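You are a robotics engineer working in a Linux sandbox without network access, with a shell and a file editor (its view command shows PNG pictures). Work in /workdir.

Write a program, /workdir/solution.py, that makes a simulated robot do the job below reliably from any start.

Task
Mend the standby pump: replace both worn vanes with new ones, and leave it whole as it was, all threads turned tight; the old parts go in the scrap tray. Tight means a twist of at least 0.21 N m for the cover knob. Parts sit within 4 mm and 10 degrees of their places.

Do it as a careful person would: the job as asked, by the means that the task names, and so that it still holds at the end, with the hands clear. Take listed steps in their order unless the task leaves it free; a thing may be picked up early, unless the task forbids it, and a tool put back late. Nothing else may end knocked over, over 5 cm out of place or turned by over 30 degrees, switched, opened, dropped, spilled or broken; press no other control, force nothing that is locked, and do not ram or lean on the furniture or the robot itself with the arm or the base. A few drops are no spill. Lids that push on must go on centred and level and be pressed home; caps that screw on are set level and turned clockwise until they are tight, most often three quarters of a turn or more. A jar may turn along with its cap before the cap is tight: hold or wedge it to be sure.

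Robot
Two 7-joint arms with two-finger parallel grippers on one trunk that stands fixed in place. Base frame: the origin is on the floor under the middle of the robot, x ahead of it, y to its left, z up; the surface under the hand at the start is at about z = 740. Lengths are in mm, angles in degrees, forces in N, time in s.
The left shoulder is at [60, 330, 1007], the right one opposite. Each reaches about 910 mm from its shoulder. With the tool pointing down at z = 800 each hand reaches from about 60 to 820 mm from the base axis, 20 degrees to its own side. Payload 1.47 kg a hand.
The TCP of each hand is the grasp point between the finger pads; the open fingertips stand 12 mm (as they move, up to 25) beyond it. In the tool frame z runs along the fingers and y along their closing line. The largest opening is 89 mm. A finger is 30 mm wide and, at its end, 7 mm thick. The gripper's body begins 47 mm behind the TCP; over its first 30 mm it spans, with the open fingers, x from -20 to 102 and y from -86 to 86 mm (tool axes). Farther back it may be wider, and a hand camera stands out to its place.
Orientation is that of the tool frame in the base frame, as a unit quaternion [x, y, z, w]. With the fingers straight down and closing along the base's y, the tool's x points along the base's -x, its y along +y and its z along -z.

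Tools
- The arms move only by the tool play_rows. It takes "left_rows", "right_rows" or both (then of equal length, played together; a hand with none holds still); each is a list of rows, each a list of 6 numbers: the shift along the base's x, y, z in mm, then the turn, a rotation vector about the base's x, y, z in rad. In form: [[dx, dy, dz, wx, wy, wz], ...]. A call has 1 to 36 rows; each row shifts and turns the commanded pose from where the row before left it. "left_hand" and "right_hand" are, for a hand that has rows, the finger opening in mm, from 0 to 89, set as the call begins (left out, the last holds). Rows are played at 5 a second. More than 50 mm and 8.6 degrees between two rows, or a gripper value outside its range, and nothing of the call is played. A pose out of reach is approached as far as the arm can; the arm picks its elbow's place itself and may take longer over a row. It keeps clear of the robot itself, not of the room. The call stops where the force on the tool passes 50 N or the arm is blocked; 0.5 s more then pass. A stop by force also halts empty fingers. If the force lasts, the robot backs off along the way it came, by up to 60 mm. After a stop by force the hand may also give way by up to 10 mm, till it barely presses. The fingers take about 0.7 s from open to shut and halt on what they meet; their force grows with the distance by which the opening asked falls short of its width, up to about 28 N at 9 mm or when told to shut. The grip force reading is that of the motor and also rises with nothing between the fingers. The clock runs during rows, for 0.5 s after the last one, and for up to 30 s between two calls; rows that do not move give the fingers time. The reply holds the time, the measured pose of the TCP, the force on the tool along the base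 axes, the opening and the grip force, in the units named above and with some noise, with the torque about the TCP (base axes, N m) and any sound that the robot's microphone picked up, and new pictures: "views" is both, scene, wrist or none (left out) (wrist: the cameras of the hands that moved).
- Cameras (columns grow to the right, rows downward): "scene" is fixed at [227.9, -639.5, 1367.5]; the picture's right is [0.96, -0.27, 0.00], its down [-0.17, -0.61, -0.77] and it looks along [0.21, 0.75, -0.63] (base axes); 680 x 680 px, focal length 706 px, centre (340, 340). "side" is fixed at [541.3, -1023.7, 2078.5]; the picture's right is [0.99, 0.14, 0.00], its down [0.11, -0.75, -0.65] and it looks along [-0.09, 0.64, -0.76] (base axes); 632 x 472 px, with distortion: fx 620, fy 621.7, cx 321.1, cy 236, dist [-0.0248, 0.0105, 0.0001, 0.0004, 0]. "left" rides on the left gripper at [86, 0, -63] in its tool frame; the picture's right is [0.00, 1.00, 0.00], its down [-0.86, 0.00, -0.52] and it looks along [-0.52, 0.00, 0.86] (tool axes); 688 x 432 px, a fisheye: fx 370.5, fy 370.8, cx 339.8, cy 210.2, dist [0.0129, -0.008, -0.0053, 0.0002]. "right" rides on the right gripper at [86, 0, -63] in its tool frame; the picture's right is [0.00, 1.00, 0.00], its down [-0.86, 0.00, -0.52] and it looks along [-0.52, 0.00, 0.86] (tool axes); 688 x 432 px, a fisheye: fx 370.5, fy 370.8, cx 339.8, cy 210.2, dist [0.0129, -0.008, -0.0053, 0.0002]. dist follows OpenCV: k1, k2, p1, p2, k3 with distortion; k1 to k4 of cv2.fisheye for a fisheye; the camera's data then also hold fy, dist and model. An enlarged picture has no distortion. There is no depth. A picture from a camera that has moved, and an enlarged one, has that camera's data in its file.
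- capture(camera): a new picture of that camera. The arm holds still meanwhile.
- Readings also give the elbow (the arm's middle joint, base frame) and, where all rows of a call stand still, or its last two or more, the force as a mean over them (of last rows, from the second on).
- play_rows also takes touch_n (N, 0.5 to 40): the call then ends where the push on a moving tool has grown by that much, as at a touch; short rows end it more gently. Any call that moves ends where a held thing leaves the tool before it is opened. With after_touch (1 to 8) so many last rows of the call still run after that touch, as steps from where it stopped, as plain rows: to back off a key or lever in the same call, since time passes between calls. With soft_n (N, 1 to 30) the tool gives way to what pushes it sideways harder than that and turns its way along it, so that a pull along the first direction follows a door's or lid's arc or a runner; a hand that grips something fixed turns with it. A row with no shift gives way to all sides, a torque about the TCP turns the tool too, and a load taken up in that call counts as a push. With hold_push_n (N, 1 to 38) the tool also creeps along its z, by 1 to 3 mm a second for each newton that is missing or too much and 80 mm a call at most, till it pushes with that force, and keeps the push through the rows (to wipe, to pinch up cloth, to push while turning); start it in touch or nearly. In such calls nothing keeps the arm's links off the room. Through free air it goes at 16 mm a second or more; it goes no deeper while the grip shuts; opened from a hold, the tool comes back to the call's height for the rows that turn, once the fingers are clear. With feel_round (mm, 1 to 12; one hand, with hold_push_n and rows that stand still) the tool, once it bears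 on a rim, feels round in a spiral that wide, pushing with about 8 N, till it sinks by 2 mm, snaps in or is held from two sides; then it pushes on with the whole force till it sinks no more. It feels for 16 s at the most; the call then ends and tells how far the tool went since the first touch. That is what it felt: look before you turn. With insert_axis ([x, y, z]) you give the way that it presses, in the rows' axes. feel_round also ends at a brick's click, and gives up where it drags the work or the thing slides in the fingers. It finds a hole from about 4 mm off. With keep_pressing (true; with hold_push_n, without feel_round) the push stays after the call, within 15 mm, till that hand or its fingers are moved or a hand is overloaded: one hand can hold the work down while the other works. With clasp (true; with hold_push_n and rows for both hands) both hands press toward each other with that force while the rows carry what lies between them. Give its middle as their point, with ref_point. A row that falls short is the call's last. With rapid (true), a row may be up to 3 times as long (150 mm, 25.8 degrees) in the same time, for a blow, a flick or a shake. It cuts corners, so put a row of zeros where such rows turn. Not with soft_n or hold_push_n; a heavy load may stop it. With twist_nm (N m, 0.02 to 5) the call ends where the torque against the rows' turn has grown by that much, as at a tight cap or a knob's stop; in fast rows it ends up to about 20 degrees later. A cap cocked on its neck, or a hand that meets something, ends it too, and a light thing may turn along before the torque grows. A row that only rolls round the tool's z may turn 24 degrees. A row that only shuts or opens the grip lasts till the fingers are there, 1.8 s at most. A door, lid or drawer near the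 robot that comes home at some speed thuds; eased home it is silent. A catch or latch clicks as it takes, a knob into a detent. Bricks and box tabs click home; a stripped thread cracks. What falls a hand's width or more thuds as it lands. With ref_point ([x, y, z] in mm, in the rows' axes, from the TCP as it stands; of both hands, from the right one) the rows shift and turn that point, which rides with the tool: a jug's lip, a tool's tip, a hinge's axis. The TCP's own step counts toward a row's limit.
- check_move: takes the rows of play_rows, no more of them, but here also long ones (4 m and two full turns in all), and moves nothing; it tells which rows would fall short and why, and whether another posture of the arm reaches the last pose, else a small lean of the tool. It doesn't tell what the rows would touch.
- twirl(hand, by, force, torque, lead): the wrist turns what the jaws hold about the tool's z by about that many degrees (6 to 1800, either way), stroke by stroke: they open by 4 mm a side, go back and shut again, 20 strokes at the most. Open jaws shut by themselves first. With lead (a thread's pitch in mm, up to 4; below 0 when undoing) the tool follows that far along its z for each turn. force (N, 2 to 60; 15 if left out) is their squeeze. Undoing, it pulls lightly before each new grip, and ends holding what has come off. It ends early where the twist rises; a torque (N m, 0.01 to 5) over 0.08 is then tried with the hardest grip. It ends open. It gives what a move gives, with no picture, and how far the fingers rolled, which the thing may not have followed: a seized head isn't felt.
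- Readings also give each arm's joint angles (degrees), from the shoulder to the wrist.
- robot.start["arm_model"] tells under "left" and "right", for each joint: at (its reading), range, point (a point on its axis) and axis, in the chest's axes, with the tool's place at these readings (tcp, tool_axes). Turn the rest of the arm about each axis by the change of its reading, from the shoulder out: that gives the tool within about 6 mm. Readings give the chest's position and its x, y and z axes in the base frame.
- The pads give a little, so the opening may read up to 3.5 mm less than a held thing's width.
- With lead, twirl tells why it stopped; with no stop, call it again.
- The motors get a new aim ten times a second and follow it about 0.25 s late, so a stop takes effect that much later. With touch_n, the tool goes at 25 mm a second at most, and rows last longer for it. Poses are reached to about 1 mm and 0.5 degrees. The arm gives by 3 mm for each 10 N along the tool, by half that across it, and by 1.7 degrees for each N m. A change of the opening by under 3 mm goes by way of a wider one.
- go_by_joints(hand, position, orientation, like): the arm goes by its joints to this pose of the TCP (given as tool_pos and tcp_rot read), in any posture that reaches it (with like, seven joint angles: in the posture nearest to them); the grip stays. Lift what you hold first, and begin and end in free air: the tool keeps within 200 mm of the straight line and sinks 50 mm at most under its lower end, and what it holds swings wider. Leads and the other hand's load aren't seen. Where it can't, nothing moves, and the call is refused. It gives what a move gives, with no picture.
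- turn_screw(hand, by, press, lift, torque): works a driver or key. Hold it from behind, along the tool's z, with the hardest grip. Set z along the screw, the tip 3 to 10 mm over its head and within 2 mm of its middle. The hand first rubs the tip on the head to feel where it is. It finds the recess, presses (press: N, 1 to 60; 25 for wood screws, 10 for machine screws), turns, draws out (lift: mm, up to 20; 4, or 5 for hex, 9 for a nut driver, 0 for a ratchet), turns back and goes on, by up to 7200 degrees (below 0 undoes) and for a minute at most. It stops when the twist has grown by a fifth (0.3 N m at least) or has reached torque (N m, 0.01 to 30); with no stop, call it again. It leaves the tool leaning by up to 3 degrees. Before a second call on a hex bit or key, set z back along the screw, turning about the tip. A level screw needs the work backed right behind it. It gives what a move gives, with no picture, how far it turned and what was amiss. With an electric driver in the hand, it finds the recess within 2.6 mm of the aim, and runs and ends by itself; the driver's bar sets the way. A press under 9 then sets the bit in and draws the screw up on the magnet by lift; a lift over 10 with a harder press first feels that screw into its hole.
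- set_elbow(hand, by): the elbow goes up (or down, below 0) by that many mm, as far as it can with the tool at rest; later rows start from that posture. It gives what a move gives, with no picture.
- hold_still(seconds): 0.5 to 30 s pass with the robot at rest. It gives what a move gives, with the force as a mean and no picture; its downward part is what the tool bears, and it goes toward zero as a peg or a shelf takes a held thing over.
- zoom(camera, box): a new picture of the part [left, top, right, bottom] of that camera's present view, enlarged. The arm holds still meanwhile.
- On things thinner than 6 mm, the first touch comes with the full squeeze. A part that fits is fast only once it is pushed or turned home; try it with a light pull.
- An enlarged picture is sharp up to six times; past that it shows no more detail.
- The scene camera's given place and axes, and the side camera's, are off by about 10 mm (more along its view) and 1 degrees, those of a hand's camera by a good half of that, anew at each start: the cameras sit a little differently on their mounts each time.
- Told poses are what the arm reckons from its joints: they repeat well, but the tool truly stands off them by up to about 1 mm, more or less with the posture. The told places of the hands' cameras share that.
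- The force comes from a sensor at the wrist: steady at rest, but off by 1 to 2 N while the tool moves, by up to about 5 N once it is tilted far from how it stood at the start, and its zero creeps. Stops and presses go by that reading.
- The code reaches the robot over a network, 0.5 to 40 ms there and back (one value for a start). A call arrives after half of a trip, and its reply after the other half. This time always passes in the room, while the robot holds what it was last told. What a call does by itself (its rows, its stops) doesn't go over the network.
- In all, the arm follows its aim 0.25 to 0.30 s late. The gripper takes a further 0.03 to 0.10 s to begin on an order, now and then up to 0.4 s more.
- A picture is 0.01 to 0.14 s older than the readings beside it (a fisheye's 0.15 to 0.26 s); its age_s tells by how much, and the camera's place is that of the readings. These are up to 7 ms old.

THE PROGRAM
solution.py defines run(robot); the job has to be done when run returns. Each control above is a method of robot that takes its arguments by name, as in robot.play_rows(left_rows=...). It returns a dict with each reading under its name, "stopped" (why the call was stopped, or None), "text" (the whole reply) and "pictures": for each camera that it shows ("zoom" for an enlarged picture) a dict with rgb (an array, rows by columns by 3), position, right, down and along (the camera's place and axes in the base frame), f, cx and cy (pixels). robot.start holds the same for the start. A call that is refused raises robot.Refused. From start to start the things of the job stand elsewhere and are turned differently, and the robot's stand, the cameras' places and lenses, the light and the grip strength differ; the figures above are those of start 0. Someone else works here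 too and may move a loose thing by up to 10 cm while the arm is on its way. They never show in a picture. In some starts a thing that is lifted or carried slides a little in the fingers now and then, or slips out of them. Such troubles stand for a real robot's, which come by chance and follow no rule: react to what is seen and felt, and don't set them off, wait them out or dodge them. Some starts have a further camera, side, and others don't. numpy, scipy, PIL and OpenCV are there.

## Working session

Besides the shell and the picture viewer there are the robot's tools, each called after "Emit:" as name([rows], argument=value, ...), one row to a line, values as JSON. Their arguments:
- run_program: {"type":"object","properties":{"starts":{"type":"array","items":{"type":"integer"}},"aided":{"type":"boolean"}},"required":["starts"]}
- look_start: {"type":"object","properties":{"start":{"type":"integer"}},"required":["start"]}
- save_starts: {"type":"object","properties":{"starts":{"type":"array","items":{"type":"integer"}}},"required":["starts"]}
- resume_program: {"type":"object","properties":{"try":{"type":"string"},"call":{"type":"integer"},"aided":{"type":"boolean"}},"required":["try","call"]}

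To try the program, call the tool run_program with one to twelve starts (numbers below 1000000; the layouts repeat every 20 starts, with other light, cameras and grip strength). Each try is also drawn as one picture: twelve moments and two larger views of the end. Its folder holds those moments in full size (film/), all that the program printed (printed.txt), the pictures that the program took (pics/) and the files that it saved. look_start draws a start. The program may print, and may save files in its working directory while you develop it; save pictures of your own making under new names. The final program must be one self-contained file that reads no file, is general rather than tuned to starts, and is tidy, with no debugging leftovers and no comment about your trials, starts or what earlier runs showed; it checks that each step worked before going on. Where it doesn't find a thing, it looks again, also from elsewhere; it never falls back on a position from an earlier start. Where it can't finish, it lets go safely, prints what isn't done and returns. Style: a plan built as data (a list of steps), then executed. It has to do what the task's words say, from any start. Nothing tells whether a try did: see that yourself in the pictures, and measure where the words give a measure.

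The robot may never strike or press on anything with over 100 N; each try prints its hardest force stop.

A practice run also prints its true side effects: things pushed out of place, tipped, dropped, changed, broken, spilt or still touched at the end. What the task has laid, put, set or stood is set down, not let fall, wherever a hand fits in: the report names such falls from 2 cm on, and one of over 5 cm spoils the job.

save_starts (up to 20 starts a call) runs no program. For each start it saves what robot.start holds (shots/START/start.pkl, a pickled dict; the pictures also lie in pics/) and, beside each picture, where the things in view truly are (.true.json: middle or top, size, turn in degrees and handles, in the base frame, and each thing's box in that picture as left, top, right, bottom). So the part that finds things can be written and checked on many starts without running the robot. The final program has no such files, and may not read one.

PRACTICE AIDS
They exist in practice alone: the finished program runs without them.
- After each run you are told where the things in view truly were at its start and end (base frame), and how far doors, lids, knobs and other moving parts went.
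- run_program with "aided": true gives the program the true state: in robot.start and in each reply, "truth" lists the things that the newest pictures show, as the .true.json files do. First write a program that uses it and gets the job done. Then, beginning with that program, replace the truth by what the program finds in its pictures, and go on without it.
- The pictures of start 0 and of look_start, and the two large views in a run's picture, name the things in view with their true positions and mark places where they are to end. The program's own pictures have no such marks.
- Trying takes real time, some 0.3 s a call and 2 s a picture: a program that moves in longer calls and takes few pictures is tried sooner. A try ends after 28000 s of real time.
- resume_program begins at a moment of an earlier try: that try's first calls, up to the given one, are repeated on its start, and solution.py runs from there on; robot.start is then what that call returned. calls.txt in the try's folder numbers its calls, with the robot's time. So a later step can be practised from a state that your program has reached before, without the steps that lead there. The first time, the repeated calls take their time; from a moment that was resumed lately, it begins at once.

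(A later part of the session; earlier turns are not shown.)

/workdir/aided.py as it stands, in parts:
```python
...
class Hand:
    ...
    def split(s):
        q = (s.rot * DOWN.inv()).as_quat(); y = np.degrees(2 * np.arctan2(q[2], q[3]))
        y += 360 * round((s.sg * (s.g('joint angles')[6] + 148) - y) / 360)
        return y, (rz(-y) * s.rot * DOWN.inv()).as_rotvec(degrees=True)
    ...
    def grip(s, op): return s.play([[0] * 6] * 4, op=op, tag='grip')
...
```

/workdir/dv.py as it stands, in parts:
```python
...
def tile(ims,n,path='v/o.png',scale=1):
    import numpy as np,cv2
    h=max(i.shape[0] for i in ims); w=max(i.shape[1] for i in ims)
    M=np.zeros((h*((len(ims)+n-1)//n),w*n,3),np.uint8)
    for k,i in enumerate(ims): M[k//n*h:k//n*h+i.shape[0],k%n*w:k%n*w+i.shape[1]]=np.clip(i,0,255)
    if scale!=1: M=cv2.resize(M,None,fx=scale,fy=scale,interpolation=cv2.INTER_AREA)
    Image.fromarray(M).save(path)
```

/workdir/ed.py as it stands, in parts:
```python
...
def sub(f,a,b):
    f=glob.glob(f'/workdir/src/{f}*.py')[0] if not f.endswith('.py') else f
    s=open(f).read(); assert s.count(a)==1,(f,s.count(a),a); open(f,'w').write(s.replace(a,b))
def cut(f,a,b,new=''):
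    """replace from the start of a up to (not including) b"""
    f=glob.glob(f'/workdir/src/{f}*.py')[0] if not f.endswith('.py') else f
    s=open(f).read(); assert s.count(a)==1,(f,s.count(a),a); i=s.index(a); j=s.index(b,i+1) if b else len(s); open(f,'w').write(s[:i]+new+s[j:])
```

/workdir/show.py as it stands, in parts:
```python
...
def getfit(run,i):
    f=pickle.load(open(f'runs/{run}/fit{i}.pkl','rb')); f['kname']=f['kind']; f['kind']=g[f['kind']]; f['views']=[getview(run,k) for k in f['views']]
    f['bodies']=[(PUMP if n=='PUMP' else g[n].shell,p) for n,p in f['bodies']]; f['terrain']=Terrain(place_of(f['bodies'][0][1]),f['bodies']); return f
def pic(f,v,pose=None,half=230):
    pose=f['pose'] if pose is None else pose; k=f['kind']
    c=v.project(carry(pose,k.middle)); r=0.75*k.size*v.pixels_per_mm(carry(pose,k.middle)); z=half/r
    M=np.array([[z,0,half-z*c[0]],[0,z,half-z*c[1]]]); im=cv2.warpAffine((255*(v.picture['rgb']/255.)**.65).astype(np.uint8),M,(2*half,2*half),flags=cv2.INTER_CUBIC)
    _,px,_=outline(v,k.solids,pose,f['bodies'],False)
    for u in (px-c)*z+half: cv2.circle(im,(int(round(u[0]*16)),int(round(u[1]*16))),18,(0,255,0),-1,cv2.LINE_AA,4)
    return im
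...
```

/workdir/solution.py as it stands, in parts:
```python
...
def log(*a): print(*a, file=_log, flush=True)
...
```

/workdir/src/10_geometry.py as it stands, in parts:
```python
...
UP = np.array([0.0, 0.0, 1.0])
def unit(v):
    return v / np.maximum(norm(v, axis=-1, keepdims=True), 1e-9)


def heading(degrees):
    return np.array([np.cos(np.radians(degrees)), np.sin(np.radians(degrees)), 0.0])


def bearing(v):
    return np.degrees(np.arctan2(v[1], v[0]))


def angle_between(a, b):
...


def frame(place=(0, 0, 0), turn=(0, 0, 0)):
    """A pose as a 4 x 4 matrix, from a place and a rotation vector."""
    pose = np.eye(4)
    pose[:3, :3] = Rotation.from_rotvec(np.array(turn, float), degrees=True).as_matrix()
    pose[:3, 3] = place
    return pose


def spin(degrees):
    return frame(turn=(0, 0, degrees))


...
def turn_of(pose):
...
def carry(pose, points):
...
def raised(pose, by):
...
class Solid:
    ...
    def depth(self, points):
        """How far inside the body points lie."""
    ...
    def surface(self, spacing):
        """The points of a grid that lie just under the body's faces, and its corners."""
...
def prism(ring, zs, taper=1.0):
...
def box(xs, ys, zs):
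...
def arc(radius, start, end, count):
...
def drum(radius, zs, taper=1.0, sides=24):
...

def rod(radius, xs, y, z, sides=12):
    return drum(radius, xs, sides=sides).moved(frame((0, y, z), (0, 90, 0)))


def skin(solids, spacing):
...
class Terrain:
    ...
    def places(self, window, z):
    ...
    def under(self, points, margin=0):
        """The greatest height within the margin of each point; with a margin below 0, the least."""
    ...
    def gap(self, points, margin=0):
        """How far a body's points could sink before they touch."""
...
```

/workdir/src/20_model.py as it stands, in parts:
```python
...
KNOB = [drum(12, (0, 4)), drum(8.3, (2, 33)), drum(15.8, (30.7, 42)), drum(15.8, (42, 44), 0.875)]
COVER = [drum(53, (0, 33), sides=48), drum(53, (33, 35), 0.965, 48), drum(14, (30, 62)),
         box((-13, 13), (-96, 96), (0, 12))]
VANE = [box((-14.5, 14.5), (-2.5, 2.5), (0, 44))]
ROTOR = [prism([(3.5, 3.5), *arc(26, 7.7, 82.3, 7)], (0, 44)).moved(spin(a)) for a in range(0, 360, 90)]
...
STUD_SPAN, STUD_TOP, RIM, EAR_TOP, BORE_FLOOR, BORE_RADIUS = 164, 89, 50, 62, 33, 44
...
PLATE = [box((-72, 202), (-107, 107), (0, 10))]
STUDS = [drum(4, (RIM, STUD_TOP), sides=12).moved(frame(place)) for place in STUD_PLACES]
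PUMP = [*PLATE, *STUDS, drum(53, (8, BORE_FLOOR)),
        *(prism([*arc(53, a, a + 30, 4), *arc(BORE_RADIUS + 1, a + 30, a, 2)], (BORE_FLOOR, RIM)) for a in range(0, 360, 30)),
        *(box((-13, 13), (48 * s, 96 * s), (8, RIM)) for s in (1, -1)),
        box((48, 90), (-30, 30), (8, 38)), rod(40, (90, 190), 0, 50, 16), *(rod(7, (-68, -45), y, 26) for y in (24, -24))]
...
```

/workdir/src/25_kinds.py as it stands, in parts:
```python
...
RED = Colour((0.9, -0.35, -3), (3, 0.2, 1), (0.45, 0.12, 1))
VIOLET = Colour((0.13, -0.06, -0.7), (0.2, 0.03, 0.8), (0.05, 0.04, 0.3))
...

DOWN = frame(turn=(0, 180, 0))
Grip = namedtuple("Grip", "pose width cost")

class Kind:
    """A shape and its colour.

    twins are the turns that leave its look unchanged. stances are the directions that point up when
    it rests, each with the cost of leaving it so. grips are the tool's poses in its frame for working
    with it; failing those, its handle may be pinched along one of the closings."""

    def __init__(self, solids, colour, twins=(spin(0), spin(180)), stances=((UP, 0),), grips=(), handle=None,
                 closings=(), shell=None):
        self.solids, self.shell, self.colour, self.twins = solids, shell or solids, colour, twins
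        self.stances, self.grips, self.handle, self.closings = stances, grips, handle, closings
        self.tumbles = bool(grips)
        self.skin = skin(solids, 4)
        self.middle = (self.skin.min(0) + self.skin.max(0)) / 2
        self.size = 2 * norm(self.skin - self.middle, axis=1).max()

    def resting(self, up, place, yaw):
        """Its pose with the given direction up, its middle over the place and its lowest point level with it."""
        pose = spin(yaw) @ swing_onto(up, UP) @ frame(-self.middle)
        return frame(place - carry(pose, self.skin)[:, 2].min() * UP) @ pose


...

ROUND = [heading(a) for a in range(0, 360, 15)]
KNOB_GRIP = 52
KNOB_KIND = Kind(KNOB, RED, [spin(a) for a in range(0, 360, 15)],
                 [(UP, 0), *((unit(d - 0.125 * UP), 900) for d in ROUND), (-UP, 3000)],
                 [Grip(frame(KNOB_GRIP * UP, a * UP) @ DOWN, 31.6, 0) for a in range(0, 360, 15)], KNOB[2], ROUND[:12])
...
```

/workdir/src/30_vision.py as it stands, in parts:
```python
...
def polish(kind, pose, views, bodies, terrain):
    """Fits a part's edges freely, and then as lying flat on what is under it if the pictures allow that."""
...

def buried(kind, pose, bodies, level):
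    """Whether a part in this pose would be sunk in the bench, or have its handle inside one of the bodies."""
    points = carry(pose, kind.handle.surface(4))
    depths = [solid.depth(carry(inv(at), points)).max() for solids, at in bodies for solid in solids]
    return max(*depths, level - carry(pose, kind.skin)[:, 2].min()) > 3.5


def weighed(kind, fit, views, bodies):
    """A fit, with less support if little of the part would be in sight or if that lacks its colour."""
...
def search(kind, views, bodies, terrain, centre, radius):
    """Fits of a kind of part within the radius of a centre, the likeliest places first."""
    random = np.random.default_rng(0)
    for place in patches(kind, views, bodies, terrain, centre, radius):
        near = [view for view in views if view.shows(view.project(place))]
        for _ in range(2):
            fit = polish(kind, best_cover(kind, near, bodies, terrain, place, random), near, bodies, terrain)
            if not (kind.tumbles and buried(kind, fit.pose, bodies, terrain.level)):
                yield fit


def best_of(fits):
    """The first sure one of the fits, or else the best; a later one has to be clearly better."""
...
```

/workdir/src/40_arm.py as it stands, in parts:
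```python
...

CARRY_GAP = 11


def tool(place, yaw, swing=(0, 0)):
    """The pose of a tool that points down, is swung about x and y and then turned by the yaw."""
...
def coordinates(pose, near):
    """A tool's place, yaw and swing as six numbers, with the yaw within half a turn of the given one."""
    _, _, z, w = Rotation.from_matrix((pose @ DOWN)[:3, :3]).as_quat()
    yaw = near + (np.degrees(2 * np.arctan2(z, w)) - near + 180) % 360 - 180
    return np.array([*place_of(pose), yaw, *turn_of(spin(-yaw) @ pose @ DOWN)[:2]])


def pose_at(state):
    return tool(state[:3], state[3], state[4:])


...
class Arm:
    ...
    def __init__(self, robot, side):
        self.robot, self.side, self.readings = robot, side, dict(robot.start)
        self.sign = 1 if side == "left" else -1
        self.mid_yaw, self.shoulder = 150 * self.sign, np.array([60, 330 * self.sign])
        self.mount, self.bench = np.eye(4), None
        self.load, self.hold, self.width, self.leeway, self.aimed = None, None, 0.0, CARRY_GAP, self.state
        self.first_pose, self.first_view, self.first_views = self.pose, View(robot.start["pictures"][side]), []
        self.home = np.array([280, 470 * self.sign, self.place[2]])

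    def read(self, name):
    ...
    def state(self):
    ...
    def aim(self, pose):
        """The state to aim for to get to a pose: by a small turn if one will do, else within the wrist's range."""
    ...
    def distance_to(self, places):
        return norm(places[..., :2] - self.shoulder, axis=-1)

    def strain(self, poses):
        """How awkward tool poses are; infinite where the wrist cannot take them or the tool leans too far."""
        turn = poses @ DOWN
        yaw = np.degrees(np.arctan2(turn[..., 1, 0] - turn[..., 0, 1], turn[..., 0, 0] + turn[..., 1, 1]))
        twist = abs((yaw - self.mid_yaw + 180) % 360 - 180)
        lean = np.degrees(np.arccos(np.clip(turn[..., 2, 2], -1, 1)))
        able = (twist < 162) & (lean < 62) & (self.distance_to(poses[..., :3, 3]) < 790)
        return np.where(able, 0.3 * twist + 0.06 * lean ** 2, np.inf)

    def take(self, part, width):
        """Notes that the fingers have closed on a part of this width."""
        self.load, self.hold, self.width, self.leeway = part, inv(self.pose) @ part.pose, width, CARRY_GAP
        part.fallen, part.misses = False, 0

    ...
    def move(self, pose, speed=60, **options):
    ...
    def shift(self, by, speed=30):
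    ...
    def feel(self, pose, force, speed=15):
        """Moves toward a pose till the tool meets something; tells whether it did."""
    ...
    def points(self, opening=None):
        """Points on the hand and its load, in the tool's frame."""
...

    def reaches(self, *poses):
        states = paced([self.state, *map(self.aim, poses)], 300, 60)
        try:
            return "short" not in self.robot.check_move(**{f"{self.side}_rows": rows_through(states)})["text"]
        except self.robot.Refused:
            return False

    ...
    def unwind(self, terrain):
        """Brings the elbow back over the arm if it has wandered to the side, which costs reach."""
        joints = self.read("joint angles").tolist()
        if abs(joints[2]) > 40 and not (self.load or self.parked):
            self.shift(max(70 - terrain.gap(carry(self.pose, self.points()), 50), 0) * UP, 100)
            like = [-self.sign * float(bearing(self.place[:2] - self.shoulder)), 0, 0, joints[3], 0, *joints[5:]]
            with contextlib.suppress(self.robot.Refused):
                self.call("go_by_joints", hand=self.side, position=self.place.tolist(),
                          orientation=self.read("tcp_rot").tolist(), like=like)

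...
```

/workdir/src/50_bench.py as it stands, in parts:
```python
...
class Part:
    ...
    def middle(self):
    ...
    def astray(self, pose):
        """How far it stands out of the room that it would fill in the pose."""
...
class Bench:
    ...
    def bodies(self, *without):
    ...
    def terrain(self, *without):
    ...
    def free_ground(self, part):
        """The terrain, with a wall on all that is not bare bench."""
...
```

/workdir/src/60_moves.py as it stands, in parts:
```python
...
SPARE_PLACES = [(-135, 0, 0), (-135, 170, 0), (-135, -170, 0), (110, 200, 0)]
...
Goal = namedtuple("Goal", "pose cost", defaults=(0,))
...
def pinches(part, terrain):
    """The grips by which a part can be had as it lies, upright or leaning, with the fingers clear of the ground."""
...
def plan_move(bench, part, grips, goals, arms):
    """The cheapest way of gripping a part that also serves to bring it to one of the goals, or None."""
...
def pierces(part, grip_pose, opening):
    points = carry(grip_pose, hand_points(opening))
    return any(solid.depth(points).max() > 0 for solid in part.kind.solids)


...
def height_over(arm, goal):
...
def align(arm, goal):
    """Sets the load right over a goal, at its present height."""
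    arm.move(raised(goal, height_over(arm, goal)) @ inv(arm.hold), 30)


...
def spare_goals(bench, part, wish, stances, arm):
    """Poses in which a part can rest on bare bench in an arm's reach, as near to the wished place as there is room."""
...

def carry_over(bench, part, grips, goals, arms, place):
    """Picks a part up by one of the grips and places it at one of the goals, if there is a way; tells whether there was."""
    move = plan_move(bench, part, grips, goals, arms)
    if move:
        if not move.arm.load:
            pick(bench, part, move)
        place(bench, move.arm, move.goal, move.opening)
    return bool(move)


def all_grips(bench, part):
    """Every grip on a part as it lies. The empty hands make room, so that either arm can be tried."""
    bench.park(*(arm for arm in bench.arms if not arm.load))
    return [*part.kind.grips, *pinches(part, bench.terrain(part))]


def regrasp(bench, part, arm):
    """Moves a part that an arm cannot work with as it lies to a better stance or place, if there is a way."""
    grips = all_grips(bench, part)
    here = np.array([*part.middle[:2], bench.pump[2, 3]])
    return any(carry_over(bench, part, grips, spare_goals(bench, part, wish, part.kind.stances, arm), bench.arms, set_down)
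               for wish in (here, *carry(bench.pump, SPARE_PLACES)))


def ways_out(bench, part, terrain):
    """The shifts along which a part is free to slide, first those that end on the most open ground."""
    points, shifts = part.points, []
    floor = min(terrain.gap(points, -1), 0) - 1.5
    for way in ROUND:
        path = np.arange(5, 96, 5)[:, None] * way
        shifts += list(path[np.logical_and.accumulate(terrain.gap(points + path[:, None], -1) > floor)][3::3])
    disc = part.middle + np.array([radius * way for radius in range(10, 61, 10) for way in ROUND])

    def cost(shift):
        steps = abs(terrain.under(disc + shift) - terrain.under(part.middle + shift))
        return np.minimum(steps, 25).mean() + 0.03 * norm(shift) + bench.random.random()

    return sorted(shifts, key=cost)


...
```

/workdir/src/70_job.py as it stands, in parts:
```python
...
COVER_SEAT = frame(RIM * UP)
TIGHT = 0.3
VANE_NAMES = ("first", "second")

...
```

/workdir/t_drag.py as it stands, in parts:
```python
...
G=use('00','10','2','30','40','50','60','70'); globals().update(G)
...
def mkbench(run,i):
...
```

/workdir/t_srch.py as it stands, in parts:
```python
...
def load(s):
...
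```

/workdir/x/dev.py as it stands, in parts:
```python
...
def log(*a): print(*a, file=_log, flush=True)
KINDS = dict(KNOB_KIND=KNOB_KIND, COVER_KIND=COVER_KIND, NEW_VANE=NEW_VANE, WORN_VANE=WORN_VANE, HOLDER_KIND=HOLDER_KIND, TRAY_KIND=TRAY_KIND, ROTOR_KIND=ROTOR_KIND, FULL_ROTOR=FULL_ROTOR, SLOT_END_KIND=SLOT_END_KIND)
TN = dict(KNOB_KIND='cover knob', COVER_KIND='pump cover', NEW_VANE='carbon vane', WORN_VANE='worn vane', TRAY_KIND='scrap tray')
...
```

View /workdir/start0/pics/000_side.png

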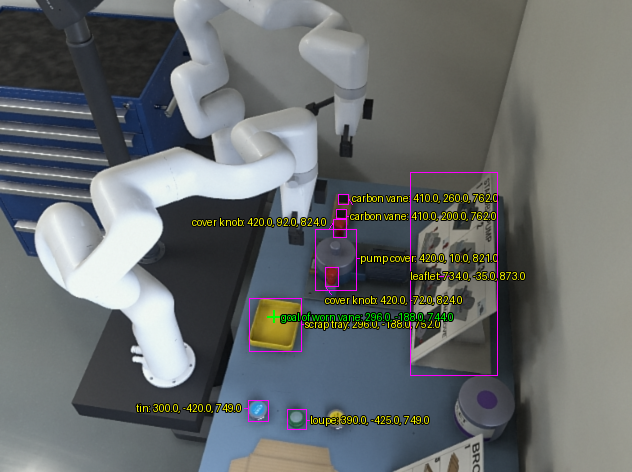

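```bash
cd /workdir; cat > t_drops.py <<'E'
import glob,re,pickle,numpy as np,sys
np.set_printoptions(precision=0,suppress=True,linewidth=200)
for f in sorted(glob.glob(f'runs/{sys.argv[1]}*/log.txt')):
    run=f.split('/')[1]; ss=glob.glob(f'runs/{run}/state[4-9].pkl')+glob.glob(f'runs/{run}/state1?.pkl')
    if not ss: continue
    P=pickle.load(open(ss[0],'rb'))['pump'][:3,3]; L=open(f).read().split('\n'); step=0
    for i,l in enumerate(L):
        if l.startswith('STEP'): step=int(l.split()[1])
        m=re.search(r'DELIBERATE DROP (.*) at \[([^]]*)\]',l)
        if m and sys.argv[2] in m.group(1):
            a=np.array(m.group(2).split(),float)-P; end=None
            for k in L[i+1:]:
                if k.startswith('STEP') or 'DELIBERATE' in k: break
                n=re.search(r'(polish|refit) \[(\d+)\].* at \[([^]]*)\] tilt (\S+).*err \[([^]]*)\] true tilt (\S+)',k)
                if n and np.linalg.norm(np.array(n.group(5).split(),float))<30:
                    end=np.array(n.group(3).split(),float)-np.array(n.group(5).split(),float)-P; break
            print(run[2:],step,m.group(1),a,'->',end if end is None else f'{end} tilt {n.group(6)} d {np.linalg.norm((end-a)[:2]):.0f} fit {n.group(2)}')
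E
python3 t_drops.py '02[58]' knob; python3 t_drops.py '02[458]' cover
```

```text
8_start200 5 left knob [-76. 145.  34.] -> [-74. 141.  22.] tilt 0 d 4 fit 17
8_start200 7 right knob [  -0. -114.  105.] -> [  -2. -136.   15.] tilt 84 d 22 fit 22
8_start201 4 left knob [ -1.  82. 117.] -> [-0. 82. 91.] tilt 0 d 1 fit 20
8_start201 4 left knob [ -1.  82. 118.] -> [-0. 82. 91.] tilt 0 d 1 fit 24
8_start201 16 left knob [-37. 113.  68.] -> [-74. 136.  14.] tilt 83 d 44 fit 150
8_start201 17 right knob [ -23. -137.   63.] -> [ -60. -135.   14.] tilt 83 d 37 fit 168
8_start203 5 left knob [-23. 101. 122.] -> None
8_start205 16 left knob [-34. 110.  86.] -> [-26. 102.  19.] tilt 99 d 12 fit 99
8_start205 17 right knob [  -1. -101.  121.] -> [-111. -171.   15.] tilt 84 d 130 fit 125
8_start206 5 left knob [-25. 103. 122.] -> [-62. 197.  14.] tilt 83 d 101 fit 16
8_start207 5 left knob [-42. 116.  79.] -> [-112.  127.   15.] tilt 84 d 70 fit 19
8_start207 5 left knob [-136.  127.   30.] -> [-138.  128.   22.] tilt 0 d 2 fit 25
8_start207 7 right knob [   0. -102.  122.] -> [ -42. -129.   16.] tilt 90 d 50 fit 30
8_start207 16 left knob [-55. 101.  43.] -> [-55. 102.  32.] tilt 0 d 0 fit 124
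8_start207 17 right knob [ -27. -136.   33.] -> [ -71. -123.   26.] tilt 158 d 46 fit 140
8_start211 5 left knob [-55.  65.  71.] -> [-55.  64.  32.] tilt 0 d 1 fit 9
8_start211 5 left knob [-91.  54.  43.] -> [-91.  53.  22.] tilt 0 d 1 fit 22
8_start211 16 left knob [-56.  67.  53.] -> [-39.  79.  25.] tilt 84 d 21 fit 173
8_start212 7 right knob [ 22. -99. 122.] -> [ 180. -213.   15.] tilt 84 d 196 fit 24
8_start212 7 right knob [ 179. -212.   97.] -> [ 214. -296.   14.] tilt 83 d 91 fit 28
8_start213 5 left knob [-36. 114.  76.] -> [-73. 157.  15.] tilt 84 d 56 fit 14
8_start213 7 right knob [   1. -111.  122.] -> [  15. -195.   22.] tilt 180 d 86 fit 28
8_start214 5 left knob [-76. 145.  41.] -> [-123.  123.   37.] tilt 1 d 52 fit 16
8_start214 7 right knob [   1. -110.  104.] -> [ -45. -136.   15.] tilt 84 d 53 fit 24
8_start216 5 left knob [-14.  93. 122.] -> [-162.  208.   22.] tilt 180 d 187 fit 11
8_start216 5 left knob [-139.  120.   35.] -> [-161.  139.   15.] tilt 84 d 29 fit 15
8_start216 5 left knob [-147.  128.   32.] -> [-155.  149.   14.] tilt 83 d 23 fit 19
8_start216 16 left knob [-52.  77.  60.] -> [-105.   92.   15.] tilt 84 d 55 fit 154
8_start216 17 right knob [   0. -119.   96.] -> [  -3. -132.   14.] tilt 83 d 13 fit 170
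8_start219 5 left knob [-37. 113.  69.] -> [-82. 127.  15.] tilt 84 d 47 fit 27
8_start219 7 right knob [   0. -112.  111.] -> [   2. -183.   22.] tilt 0 d 71 fit 38
8_start200 8 cover [ 32.  61. 132.] -> [141. 153.  32.] tilt 145 d 143 fit 38
8_start201 8 cover [ 77. 148.  70.] -> [ 77. 156.  38.] tilt 4 d 8 fit 53
8_start201 15 cover [100. 191.  53.] -> [101. 185.  36.] tilt 3 d 6 fit 139
8_start205 8 cover [ -0.   1. 126.] -> [-1.  1. 81.] tilt 0 d 0 fit 27
8_start205 15 cover [109. 204.  52.] -> [109. 204.  31.] tilt 0 d 1 fit 84
8_start205 15 cover [100. 185. 178.] -> [ 98. 191.  36.] tilt 3 d 6 fit 88
8_start207 8 cover [  5.   8. 132.] -> [32.  9. 90.] tilt 25 d 28 fit 39
8_start211 8 cover [ 16.  29. 132.] -> [33. 33. 91.] tilt 31 d 17 fit 42
8_start211 15 cover [ 84. 164.  56.] -> [ 81. 164.  39.] tilt 5 d 3 fit 158
8_start216 8 cover [ 69. 134.  92.] -> [ 70. 165.  40.] tilt 5 d 31 fit 33
8_start216 15 cover [104. 205.  56.] -> [105. 203.  31.] tilt 0 d 2 fit 134
8_start216 15 cover [ 74. 147.  56.] -> [ 71. 149.  36.] tilt 6 d 4 fit 140
8_start219 8 cover [ 37.  71. 130.] -> [ 72. 150.  32.] tilt 145 d 87 fit 50
```

```bash
cd /workdir; cp -r src src_bak5; python3 - <<'E'
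from ed import *
A='src/40_arm.py'
sub(A,'''    """A tool's place, yaw and swing as six numbers, with the yaw within half a turn of the given one."""''','''    """A tool's place, yaw and lean about the base's x and y as six numbers, with the yaw within half a turn of the given one."""''')
sub(A,'''*turn_of(spin(-yaw) @ pose @ DOWN)[:2]])''','''*turn_of(pose @ DOWN @ spin(-yaw))[:2]])''')
sub(A,'''    return tool(state[:3], state[3], state[4:])''','''    return frame(state[:3], (*state[4:], 0)) @ spin(state[3]) @ DOWN''')
sub(A,'''CARRY_GAP = 11
''','''CARRY_GAP = 11
UPPER_ARM, FOREARM, FOREARM_CRANK, WRIST_CRANK, HAND_LENGTH = 297.7, 351.2, 12.75, 76, 247
''')
sub(A,'''np.array([60, 330 * self.sign])''','''np.array([60, 330 * self.sign, 1007])''')
sub(A,'''norm(places[..., :2] - self.shoulder, axis=-1)''','''norm((places - self.shoulder)[..., :2], axis=-1)''')
cut(A,'''    def strain(self, poses):''','''    def take(self''','''    def cramp(self, poses):
        """How tightly tool poses fold the arm, with its elbow up.

        It is infinite where they are out of reach, throw the elbow back or bend the wrist upward."""
        along = poses[..., :3, 2]
        wrist = poses[..., :3, 3] - HAND_LENGTH * along - self.shoulder
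        forearm = wrist * (1 - UP)
        for _ in range(4):
            end = wrist - WRIST_CRANK * unit(np.cross(along, np.cross(forearm, along)))
            span, out = norm(end, axis=-1), unit(end * (1 - UP))
            rise = np.arcsin(end[..., 2] / span)
            slope = (rise - corner_angle(span, FOREARM, UPPER_ARM) - np.radians(FOREARM_CRANK))[..., None]
            forearm = out * np.cos(slope) + UP * np.sin(slope)
        bend = np.sum(along * (out * np.sin(slope) - UP * np.cos(slope)), -1)
        elbow = np.degrees(rise + corner_angle(span, UPPER_ARM, FOREARM))
        return np.where((span > 205) & (span < 648) & (elbow < 128) & (bend > 0.2), np.maximum(280 - span, 0), np.inf)

    def strain(self, poses):
        """How awkward tool poses are; infinite where the arm cannot take them or the tool leans too far."""
        turn = poses @ DOWN
        yaw = np.degrees(np.arctan2(turn[..., 1, 0] - turn[..., 0, 1], turn[..., 0, 0] + turn[..., 1, 1]))
        twist = abs((yaw - self.mid_yaw + 180) % 360 - 180)
        lean = np.degrees(np.arccos(np.clip(turn[..., 2, 2], -1, 1)))
        return np.where((twist < 162) & (lean < 62), 0.3 * twist + 0.06 * lean ** 2, np.inf) + self.cramp(poses)

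''')
sub(A,'''    def reaches(self, *poses):
''','''    def reaches(self, *poses):
        if np.isinf(self.cramp(np.array(poses))).any():
            return False
''')
sub('src/10_geometry.py','''def frame(place''','''def corner_angle(a, b, opposite):
    """The angle, in radians, between two sides of a triangle."""
    return np.arccos(np.clip((a ** 2 + b ** 2 - opposite ** 2) / (2 * a * b), -1, 1))


def frame(place''')
cut(A,'''        joints = self.read("joint angles").tolist()''','''            with contextlib''','''        joints = self.read("joint angles").tolist()
        if (abs(joints[2]) > 40 or abs(joints[4]) > 100 or joints[5] < 0) and not (self.load or self.parked):
            self.shift(max(70 - terrain.gap(carry(self.pose, self.points()), 50), 0) * UP, 100)
            way = float(bearing(self.place - self.shoulder))
            like = [-self.sign * way, 0, 0, joints[3], 0, 60, self.sign * (float(self.aimed[3]) - way) - 180]
''')
sub('src/25_kinds.py','unit(d - 0.125 * UP)','unit(d + 0.125 * UP)')
sub('src/70_job.py','TIGHT = 0.3\n','TIGHT = 0.35\n')
E
cat ed.py; grep -n "joint angles" src/*; python3 show.py 028_start200:47,52 028_start219:66,72
```

```text
import glob
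def sub(f,a,b):
    f=glob.glob(f'/workdir/src/{f}*.py')[0] if not f.endswith('.py') else f
    s=open(f).read(); assert s.count(a)==1,(f,s.count(a),a); open(f,'w').write(s.replace(a,b))
def cut(f,a,b,new=''):
    """replace from the start of a up to (not including) b"""
    f=glob.glob(f'/workdir/src/{f}*.py')[0] if not f.endswith('.py') else f
    s=open(f).read(); assert s.count(a)==1,(f,s.count(a),a); i=s.index(a); j=s.index(b,i+1) if b else len(s); open(f,'w').write(s[:i]+new+s[j:])
src/40_arm.py:76:        return coordinates(self.pose, self.mid_yaw + self.sign * self.read("joint angles")[6])
src/40_arm.py:198:        joints = self.read("joint angles").tolist()
```

View /workdir/v/o.png

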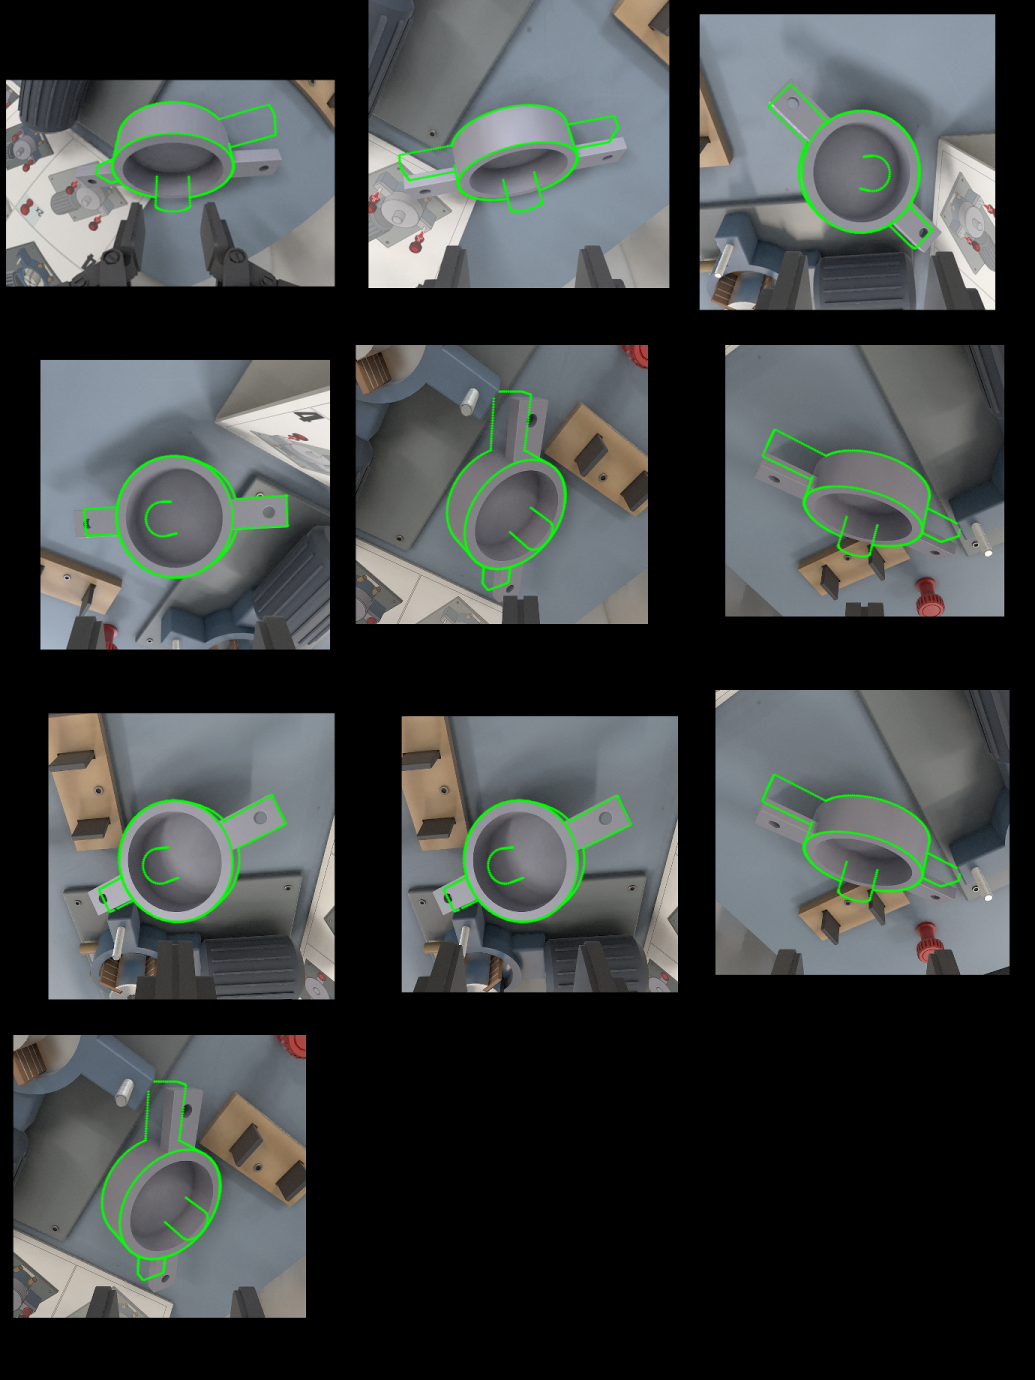

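```bash
cd /workdir; python3 - <<'E'
from ed import *
sub('20','''def rod(''' if False else '''VANE = [box(''','''COVER_SHELL = [*tube(44, 53, (0, 28)), drum(53, (28, 35)), COVER[2], *(box((-13, 13), (48 * s, 96 * s), (0, 12)) for s in (1, -1))]
VANE = [box(''')
sub('20','''PUMP = [*PLATE, *STUDS, drum(53, (8, BORE_FLOOR)),
        *(prism([*arc(53, a, a + 30, 4), *arc(BORE_RADIUS + 1, a + 30, a, 2)], (BORE_FLOOR, RIM)) for a in range(0, 360, 30)),
''','''PUMP = [*PLATE, *STUDS, drum(53, (8, BORE_FLOOR)), *tube(BORE_RADIUS, 53, (BORE_FLOOR, RIM)),
''')
sub('10','''def rod(''','''def tube(inner, outer, zs):
    return [prism([*arc(outer, a, a + 30, 4), *arc(inner + 1, a + 30, a, 2)], zs) for a in range(0, 360, 30)]


def rod(''')
sub('10','''def bearing(v):''','''def slanted(tilt, way):
    """The direction at an angle from the vertical, toward a heading."""
    return np.sin(np.radians(tilt)) * heading(way) + np.cos(np.radians(tilt)) * UP


def bearing(v):''')
cut('25','''    twins are the turns''','''        self.tumbles''','''    twins are the turns that leave its look unchanged. stances are the directions that point up when it
    rests, the upright ones first; from a topple it sinks upright when let go. grips are the tool's poses
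    in its frame for working with it; failing those it is held by a spare grip, or its handle is pinched
    along one of the closings."""

    def __init__(self, solids, colour, twins=(spin(0), spin(180)), uprights=(UP,), lying=(), topples=(), grips=(),
                 spare_grips=(), handle=None, closings=(), shell=None):
        self.solids, self.shell, self.colour, self.twins = solids, shell or solids, colour, twins
        self.uprights, self.lying, self.topples, self.stances = uprights, lying, topples, [*uprights, *lying]
        self.grips, self.spare_grips, self.handle, self.closings = grips, spare_grips, handle, closings
''')
E
grep -n "stances" src/*
```

```text
src/25_kinds.py:20:    twins are the turns that leave its look unchanged. stances are the directions that point up when it
src/25_kinds.py:28:        self.uprights, self.lying, self.topples, self.stances = uprights, lying, topples, [*uprights, *lying]
src/25_kinds.py:45:    stances = [(s * np.eye(3)[axis], cost) for axis, cost in ((2, 0), (1, 900), (0, 1200)) for s in (1, -1)]
src/25_kinds.py:46:    return Kind(VANE, colour, twins, stances, grips, VANE[0], list(np.eye(3)))
src/30_vision.py:271:    rests = Rotation.from_matrix([swing_onto(up, UP)[:3, :3] for up, _ in kind.stances])
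src/30_vision.py:305:    nearest = min((stance for stance, _ in kind.stances), key=lambda stance: angle_between(stance, up))
src/60_moves.py:205:def spare_goals(bench, part, wish, stances, arm):
src/60_moves.py:211:    margin = 16 if len(stances) == 1 else 40
src/60_moves.py:216:    goals = [Goal(part.kind.resting(up, place, yaw + turn), cost) for up, cost in stances for turn in range(0, 360, 30)]
src/60_moves.py:240:    return any(carry_over(bench, part, grips, spare_goals(bench, part, wish, part.kind.stances, arm), bench.arms, set_down)
```

```bash
cd /workdir; python3 - <<'E'
from ed import *
cut('25','''    twins are the turns''','''        self.tumbles''','''    twins are the turns that leave its look unchanged. stances are the directions that point up when it
    rests, each with the cost of leaving it so; from a topple it sinks upright when let go. grips are
    the tool's poses in its frame for working with it; failing those it may be held by a spare grip,
    or its handle may be pinched along one of the closings."""

    def __init__(self, solids, colour, twins=(spin(0), spin(180)), stances=((UP, 0),), grips=(), handle=None,
                 closings=(), shell=None, spare_grips=(), topples=()):
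        self.solids, self.shell, self.colour, self.twins = solids, shell or solids, colour, twins
        self.stances, self.topples = stances, topples
        self.grips, self.spare_grips, self.handle, self.closings = grips, spare_grips, handle, closings
''')
cut('25','''ROUND = [heading''','''NEW_VANE, WORN''','''def knob_kind():
    stances = [(UP, 0), *((slanted(83, a), 900) for a in ROUND), (-UP, 3000)]
    grips = [Grip(frame(KNOB_GRIP * UP, a * UP) @ DOWN, 31.6, 0) for a in ROUND]
    return Kind(KNOB, RED, [spin(a) for a in ROUND], stances, grips, KNOB[2], WAYS[:12])


def cover_kind():
    """Upside down it is held by its wall, or across its thickness to be turned over."""
    stances = [(UP, 0), *((slanted(144, a), 900) for a in (-44, -22, 0, 22, 44)), (slanted(148.5, 90), 1500), (-UP, 1500)]
    by_wall = [Grip(spin(a) @ frame((48, 0, 15), (pitch, 0, 0)) @ frame((0, 0, -22), roll * UP), 11, 300 + 3 * abs(pitch))
               for a in ROUND for pitch in (-30, -15, 0, 15, 30) for roll in (90, -90)]
    across = [Grip(spin(a) @ frame((57, 0, 17.5), (0, -90, 0)) @ spin(roll), 35, 300) for a in ROUND for roll in (90, -90)]
    return Kind(COVER, VIOLET, stances=stances, grips=[Grip(frame(66 * UP, a * UP) @ DOWN, 28, 0) for a in (0, 180)],
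                handle=drum(14, (38, 62)), closings=WAYS[:12], shell=COVER_SHELL, spare_grips=by_wall + across,
                topples=[slanted(30, a) for a in ROUND])


KNOB_KIND, COVER_KIND = knob_kind(), cover_kind()
''')
sub('25','''DOWN = frame(turn=(0, 180, 0))
''','''ROUND = range(0, 360, 15)
WAYS = [heading(a) for a in ROUND]
DOWN = frame(turn=(0, 180, 0))
KNOB_GRIP = 52
''')
sub('60','for way in ROUND:','for way in WAYS:')
sub('60','for way in ROUND])','for way in WAYS])')
sub('70','for way in ROUND])','for way in WAYS])')
sub('60','''    return any(solid.depth(points).max() > 0 for solid in part.kind.solids)''','''    return any(solid.depth(points).max() > 0 for solid in part.kind.shell)''')
sub('60','''    arm.move(raised(goal, height_over(arm, goal)) @ inv(arm.hold), 30)''','''    arm.feel(raised(goal, height_over(arm, goal)) @ inv(arm.hold), 12, 25)''')
cut('60','''def spare_goals(''','''def carry_over''','''def spare_goals(bench, part, wish, stances, arm, margin=16):
    """Poses in which a part can rest on bare bench in an arm's reach, as near to the wished place as there is room."""
    terrain = bench.free_ground(part)
    yaw = bearing(bench.pump[:, 0])
    shifts = sorted((np.array([x, y, 0]) for x in range(-360, 361, 12) for y in range(-360, 361, 12)), key=norm)
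    footprint = carry(part.kind.resting(UP, wish, yaw), part.kind.skin[::3])
    place = next((wish + shift for shift in shifts if 300 < arm.distance_to(wish + shift) < 640
                  and terrain.gap(footprint + shift, margin) > -1), None)
    if place is None:
        return []
    goals = [Goal(part.kind.resting(up, place, yaw + turn), cost) for up, cost in stances for turn in range(0, 360, 30)]
    return [goal for goal in goals if terrain.gap(carry(goal.pose, part.kind.skin[::3]), 14) > -1]


''')
sub('60','''    return [*part.kind.grips, *pinches(part, bench.terrain(part))]''','''    return [*part.kind.grips, *part.kind.spare_grips, *pinches(part, bench.terrain(part))]''')
cut('60','''def regrasp(''','''def ways_out''','''def regrasp(bench, part, arm):
    """Stands up a part that an arm cannot work with as it lies, or else lays it down differently; tells whether there was a way."""
    kind, grips = part.kind, all_grips(bench, part)
    upright = [(up, cost) for up, cost in kind.stances if not cost] + [(up, 400) for up in kind.topples]
    wishes = [np.array([*part.middle[:2], bench.pump[2, 3]]), *carry(bench.pump, SPARE_PLACES)]
    for stances, wish in itertools.product((upright, kind.stances), wishes):
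        goals = [Goal(pose, cost + bool(cost) * 200 * bench.random.random())
                 for pose, cost in spare_goals(bench, part, wish, stances, arm, max(16, round(66 - kind.size / 2)))
                 if part.astray(pose) > 8]
        if carry_over(bench, part, grips, goals, bench.arms, set_down):
            return True
    return False


''')
sub('30','''    """Whether a part in this pose would be sunk in the bench, or have its handle inside one of the bodies."""
    points = carry(pose, kind.handle.surface(4))
    depths = [solid.depth(carry(inv(at), points)).max() for solids, at in bodies for solid in solids]
    return max(*depths, level - carry(pose, kind.skin)[:, 2].min()) > 3.5''','''    """Whether a part in this pose would be off the bench or sunk in it, or have its handle inside one of the bodies."""
    points = carry(pose, kind.handle.surface(4))
    depths = [solid.depth(carry(inv(at), points)).max() for solids, at in bodies for solid in solids]
    return (max(*depths, terrain.level - carry(pose, kind.skin)[:, 2].min()) > 3.5
            or terrain.under(carry(pose, kind.middle), 2) < terrain.level)''')
sub('30','def buried(kind, pose, bodies, level):','def impossible(kind, pose, bodies, terrain):')
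sub('30','buried(kind, fit.pose, bodies, terrain.level)','impossible(kind, fit.pose, bodies, terrain)')
E
grep -n "ROUND" src/*; cat dv.py; cat > t_up.py <<'E'
from show import *
ims=[]
for a in sys.argv[1:]:
    run,ids=a.split(':')
    for i in ids.split(','):
        f=getfit(run,int(i)); k=f['kind']; t=time.time(); mid=carry(f['pose'],k.middle)
        fits=[weighed(k,x,f['views'],f['bodies']) for x in itertools.chain([polish(k,f['pose'],f['views'],f['bodies'],f['terrain'])],search(k,f['views'],f['bodies'],f['terrain'],mid,20))]
        b=best_of(fits); tr=min((x for x in f['truth'] if 'centre' in x),key=lambda x:norm(carry(b.pose,k.middle)-x['centre']))
        print(a,i,[round(x.support,2) for x in fits],'err',carry(b.pose,k.middle)-tr['centre'],'tilt %.1f'%angle_between(b.pose[:3,2],UP),tr['tilt'],'up',b.pose[2,:3]*10,'%.0fs'%(time.time()-t))
        pickle.dump(b.pose,open(f'v/pose_{run}_{i}.pkl','wb'))
        ims+=[pic(f,v,b.pose) for v in f['views'][:3]]
tile(ims,3,scale=.6)
E
python3 t_up.py 028_start200:38,47,52 028_start219:50,66,72
```

```text
src/25_kinds.py:13:ROUND = range(0, 360, 15)
src/25_kinds.py:14:WAYS = [heading(a) for a in ROUND]
src/25_kinds.py:53:    stances = [(UP, 0), *((slanted(83, a), 900) for a in ROUND), (-UP, 3000)]
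src/25_kinds.py:54:    grips = [Grip(frame(KNOB_GRIP * UP, a * UP) @ DOWN, 31.6, 0) for a in ROUND]
src/25_kinds.py:55:    return Kind(KNOB, RED, [spin(a) for a in ROUND], stances, grips, KNOB[2], WAYS[:12])
src/25_kinds.py:62:               for a in ROUND for pitch in (-30, -15, 0, 15, 30) for roll in (90, -90)]
src/25_kinds.py:63:    across = [Grip(spin(a) @ frame((57, 0, 17.5), (0, -90, 0)) @ spin(roll), 35, 300) for a in ROUND for roll in (90, -90)]
src/25_kinds.py:66:                topples=[slanted(30, a) for a in ROUND])
import glob,pickle,sys
from PIL import Image
def use(*pats):
    g={}
    for p in pats:
        for f in sorted(glob.glob(f'/workdir/src/{p}*.py')): exec(compile(open(f).read(),f,'exec'),g)
    return g
def tile(ims,n,path='v/o.png',scale=1):
    import numpy as np,cv2
    h=max(i.shape[0] for i in ims); w=max(i.shape[1] for i in ims)
    M=np.zeros((h*((len(ims)+n-1)//n),w*n,3),np.uint8)
    for k,i in enumerate(ims): M[k//n*h:k//n*h+i.shape[0],k%n*w:k%n*w+i.shape[1]]=np.clip(i,0,255)
    if scale!=1: M=cv2.resize(M,None,fx=scale,fy=scale,interpolation=cv2.INTER_AREA)
    Image.fromarray(M).save(path)
028_start200:38,47,52 38 [0.41, 0.71, 0.72] err [-0.05 -0.36  0.66] tilt 145.6 145 up [ 5.3  -1.97 -8.25] 3s
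028_start200:38,47,52 47 [0.43, 0.72, 0.72] err [-0.92  0.36  1.42] tilt 144.0 145 up [ 5.45 -2.2  -8.09] 1s
028_start200:38,47,52 52 [0.5, 0.69, 0.69] err [-0.21 -0.76  0.43] tilt 145.0 145 up [ 5.38 -1.99 -8.19] 3s
028_start219:50,66,72 50 [0.25, 0.72, 0.72] err [0.52 0.73 0.52] tilt 145.5 145 up [ 5.61 -0.74 -8.25] 3s
028_start219:50,66,72 66 [0.5, 0.79, 0.79] err [-0.04  0.73  0.58] tilt 145.4 145 up [ 5.63 -0.78 -8.23] 3s
028_start219:50,66,72 72 [0.5, 0.8, 0.8] err [-0.09  0.62  1.04] tilt 145.1 145 up [ 5.67 -0.77 -8.2 ] 3s
```

```bash
cd /workdir; sed -i 's/slanted(144, a)/slanted(145, a)/' src/25_kinds.py; cat > t_plan.py <<'E'
from t_drag import *
def fake(bench,part,grips,goals,arms,place):
    t=time.time(); m=plan_move(bench,part,grips,goals,arms)
    if m:
        a,b=part.pose@m.grip.pose,m.goal@m.grip.pose
        print('   ',len(grips),'x',len(goals),m.arm.side,'w',round(m.grip.width),'c',round(m.grip.cost),'pick',m.arm.aim(a),'place',m.arm.aim(b),'tilt %.0f'%angle_between(m.goal[:3,2],UP),'%.1fs'%(time.time()-t))
        part.pose=m.goal
    else: print('    none',len(grips),'x',len(goals),'%.1fs'%(time.time()-t))
    return bool(m)
G['carry_over']=fake
def solve(b,part,arm,n=5):
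    for k in range(n):
        if not regrasp(b,part,arm): print('  STUCK'); return -1
        if abs(part.pose[2,2])>.8 and (part.pose[2,2]>0 or part.kind.size<60 and part.kind is not KNOB_KIND): return k+1
    return -2
if __name__=='__main__':
  for a in sys.argv[1:]:
    run,i=a.split(':'); b,part=mkbench(run,int(i))
    if glob.glob(f'v/pose_{run}_{i}.pkl'): part.pose=pickle.load(open(f'v/pose_{run}_{i}.pkl','rb'))
    print(a,part.middle,'z axis',part.pose[:3,2]*10); print(solve(b,part,b.left))
E
python3 t_up.py 028_start213:34,40 028_start206:17 028_start212:24; python3 t_plan.py 028_start200:38 028_start219:50 028_start213:34 028_start206:17 028_start212:24
```

```text
028_start213:34,40 34 [0.65, 0.79, 0.81] err [-3.16 -0.99 -0.34] tilt 83.0 84 up [-4.96  8.6   1.22] 2s
028_start213:34,40 40 [0.73, 0.73, 0.73] err [-2.08 -1.36 -0.35] tilt 83.0 84 up [-7.02  7.02  1.22] 2s
028_start206:17 17 [0.8, 0.8, 0.8] err [-0.42  0.81  0.92] tilt 83.0 83 up [ 9.59 -2.57  1.22] 4s
028_start212:24 24 [0.72, 0.74, 0.72] err [ 0.56  1.25 -0.38] tilt 83.0 84 up [-0.   -9.93  1.22] 4s
028_start200:38 [561.  162.6 772.7] z axis [-3.1 -4.7 -8.2]
    none 865 x 150 0.6s
    none 865 x 85 0.3s
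    none 865 x 56 0.2s
    none 865 x 75 0.3s
    none 865 x 180 0.6s
    865 x 45 left w 11 c 390 pick [525.2 191.  812.2 245.1  -1.4   6.6] place [585.4 207.1 821.4  55.6  -8.4 -14.4] tilt 145 0.6s
    none 1081 x 150 0.6s
    none 1081 x 85 0.4s
    none 1081 x 56 0.3s
    none 1081 x 75 0.3s
    none 1081 x 180 0.7s
    1081 x 44 left w 11 c 345 pick [543.5 269.3 820.5 182.4  17.5 -15. ] place [532.9 273.7 810.9 194.8   9.5 -17.9] tilt 145 0.5s
    none 1075 x 150 0.6s
    none 1075 x 85 0.3s
    none 1075 x 56 0.3s
    none 1075 x 75 0.6s
    none 1075 x 180 0.8s
    1075 x 44 left w 11 c 345 pick [548.4 179.4 796.1 180.9  13.4 -17.3] place [531.9 181.3 779.8 155.4  28.9 -13.5] tilt 145 0.8s
    none 1055 x 150 0.6s
    none 1055 x 85 0.4s
    none 1055 x 56 0.4s
    none 1055 x 75 0.3s
    none 1055 x 180 0.8s
    1055 x 44 left w 11 c 345 pick [531.9 181.3 779.8 155.4  28.9 -13.5] place [514.3 213.6 806.7 133.2 -14.2 -14.1] tilt 145 0.8s
    none 1035 x 150 0.6s
    none 1035 x 85 0.4s
    none 1035 x 56 0.3s
    none 1035 x 75 0.4s
    none 1035 x 180 0.7s
    1035 x 44 left w 11 c 345 pick [588.7 270.  814.7 119.4 -11.8 -17.3] place [544.2 276.4 814.7 179.4   9.1 -18.9] tilt 145 0.5s
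-2
028_start219:50 [492.5  61.7 772.5] z axis [ 3.2 -4.7 -8.2]
    none 1027 x 125 0.5s
    none 1027 x 85 0.4s
    none 1027 x 63 0.3s
    none 1027 x 86 0.4s
    none 1027 x 174 0.7s
    1027 x 41 left w 11 c 345 pick [512.8 114.3 795.8 145.3 -20.2  -6.8] place [479.1 160.1 813.8 212.6  17.1 -11.7] tilt 145 0.6s
    1140 x 125 left w 35 c 300 pick [518.2 177.3 812.5 152.  -59.9   8.6] place [501.6  79.3 830.7 158.2  59.5 -14. ] tilt 30 0.6s
2
028_start213:34 [ 440.8 -186.   754.7] z axis [9.6 2.5 1.2]
    315 x 12 left w 32 c 149 pick [ 455.7 -182.2  769.7  194.5   -5.5   21.3] place [ 429.5 -180.5  779.   209.8   30.3  -52.9] tilt 0 0.1s
1
028_start206:17 [407.6 308.8 754.9] z axis [-8.8  4.5  1.2]
    326 x 12 right w 32 c 235 pick [ 392.   311.6  774.1 -215.   -11.2  -44.6] place [ 387.   299.9  779.4 -209.9   19.3   33.6] tilt 0 0.2s
1
028_start212:24 [ 649.6 -102.7  754.6] z axis [-4.4  8.9  1.2]
    96 x 12 left w 32 c 230 pick [637.5 -89.1 774.4 291.6 -14.4 -22.1] place [552.8 -67.6 781.9 225.2  43.1 -42.8] tilt 0 0.2s
1
```

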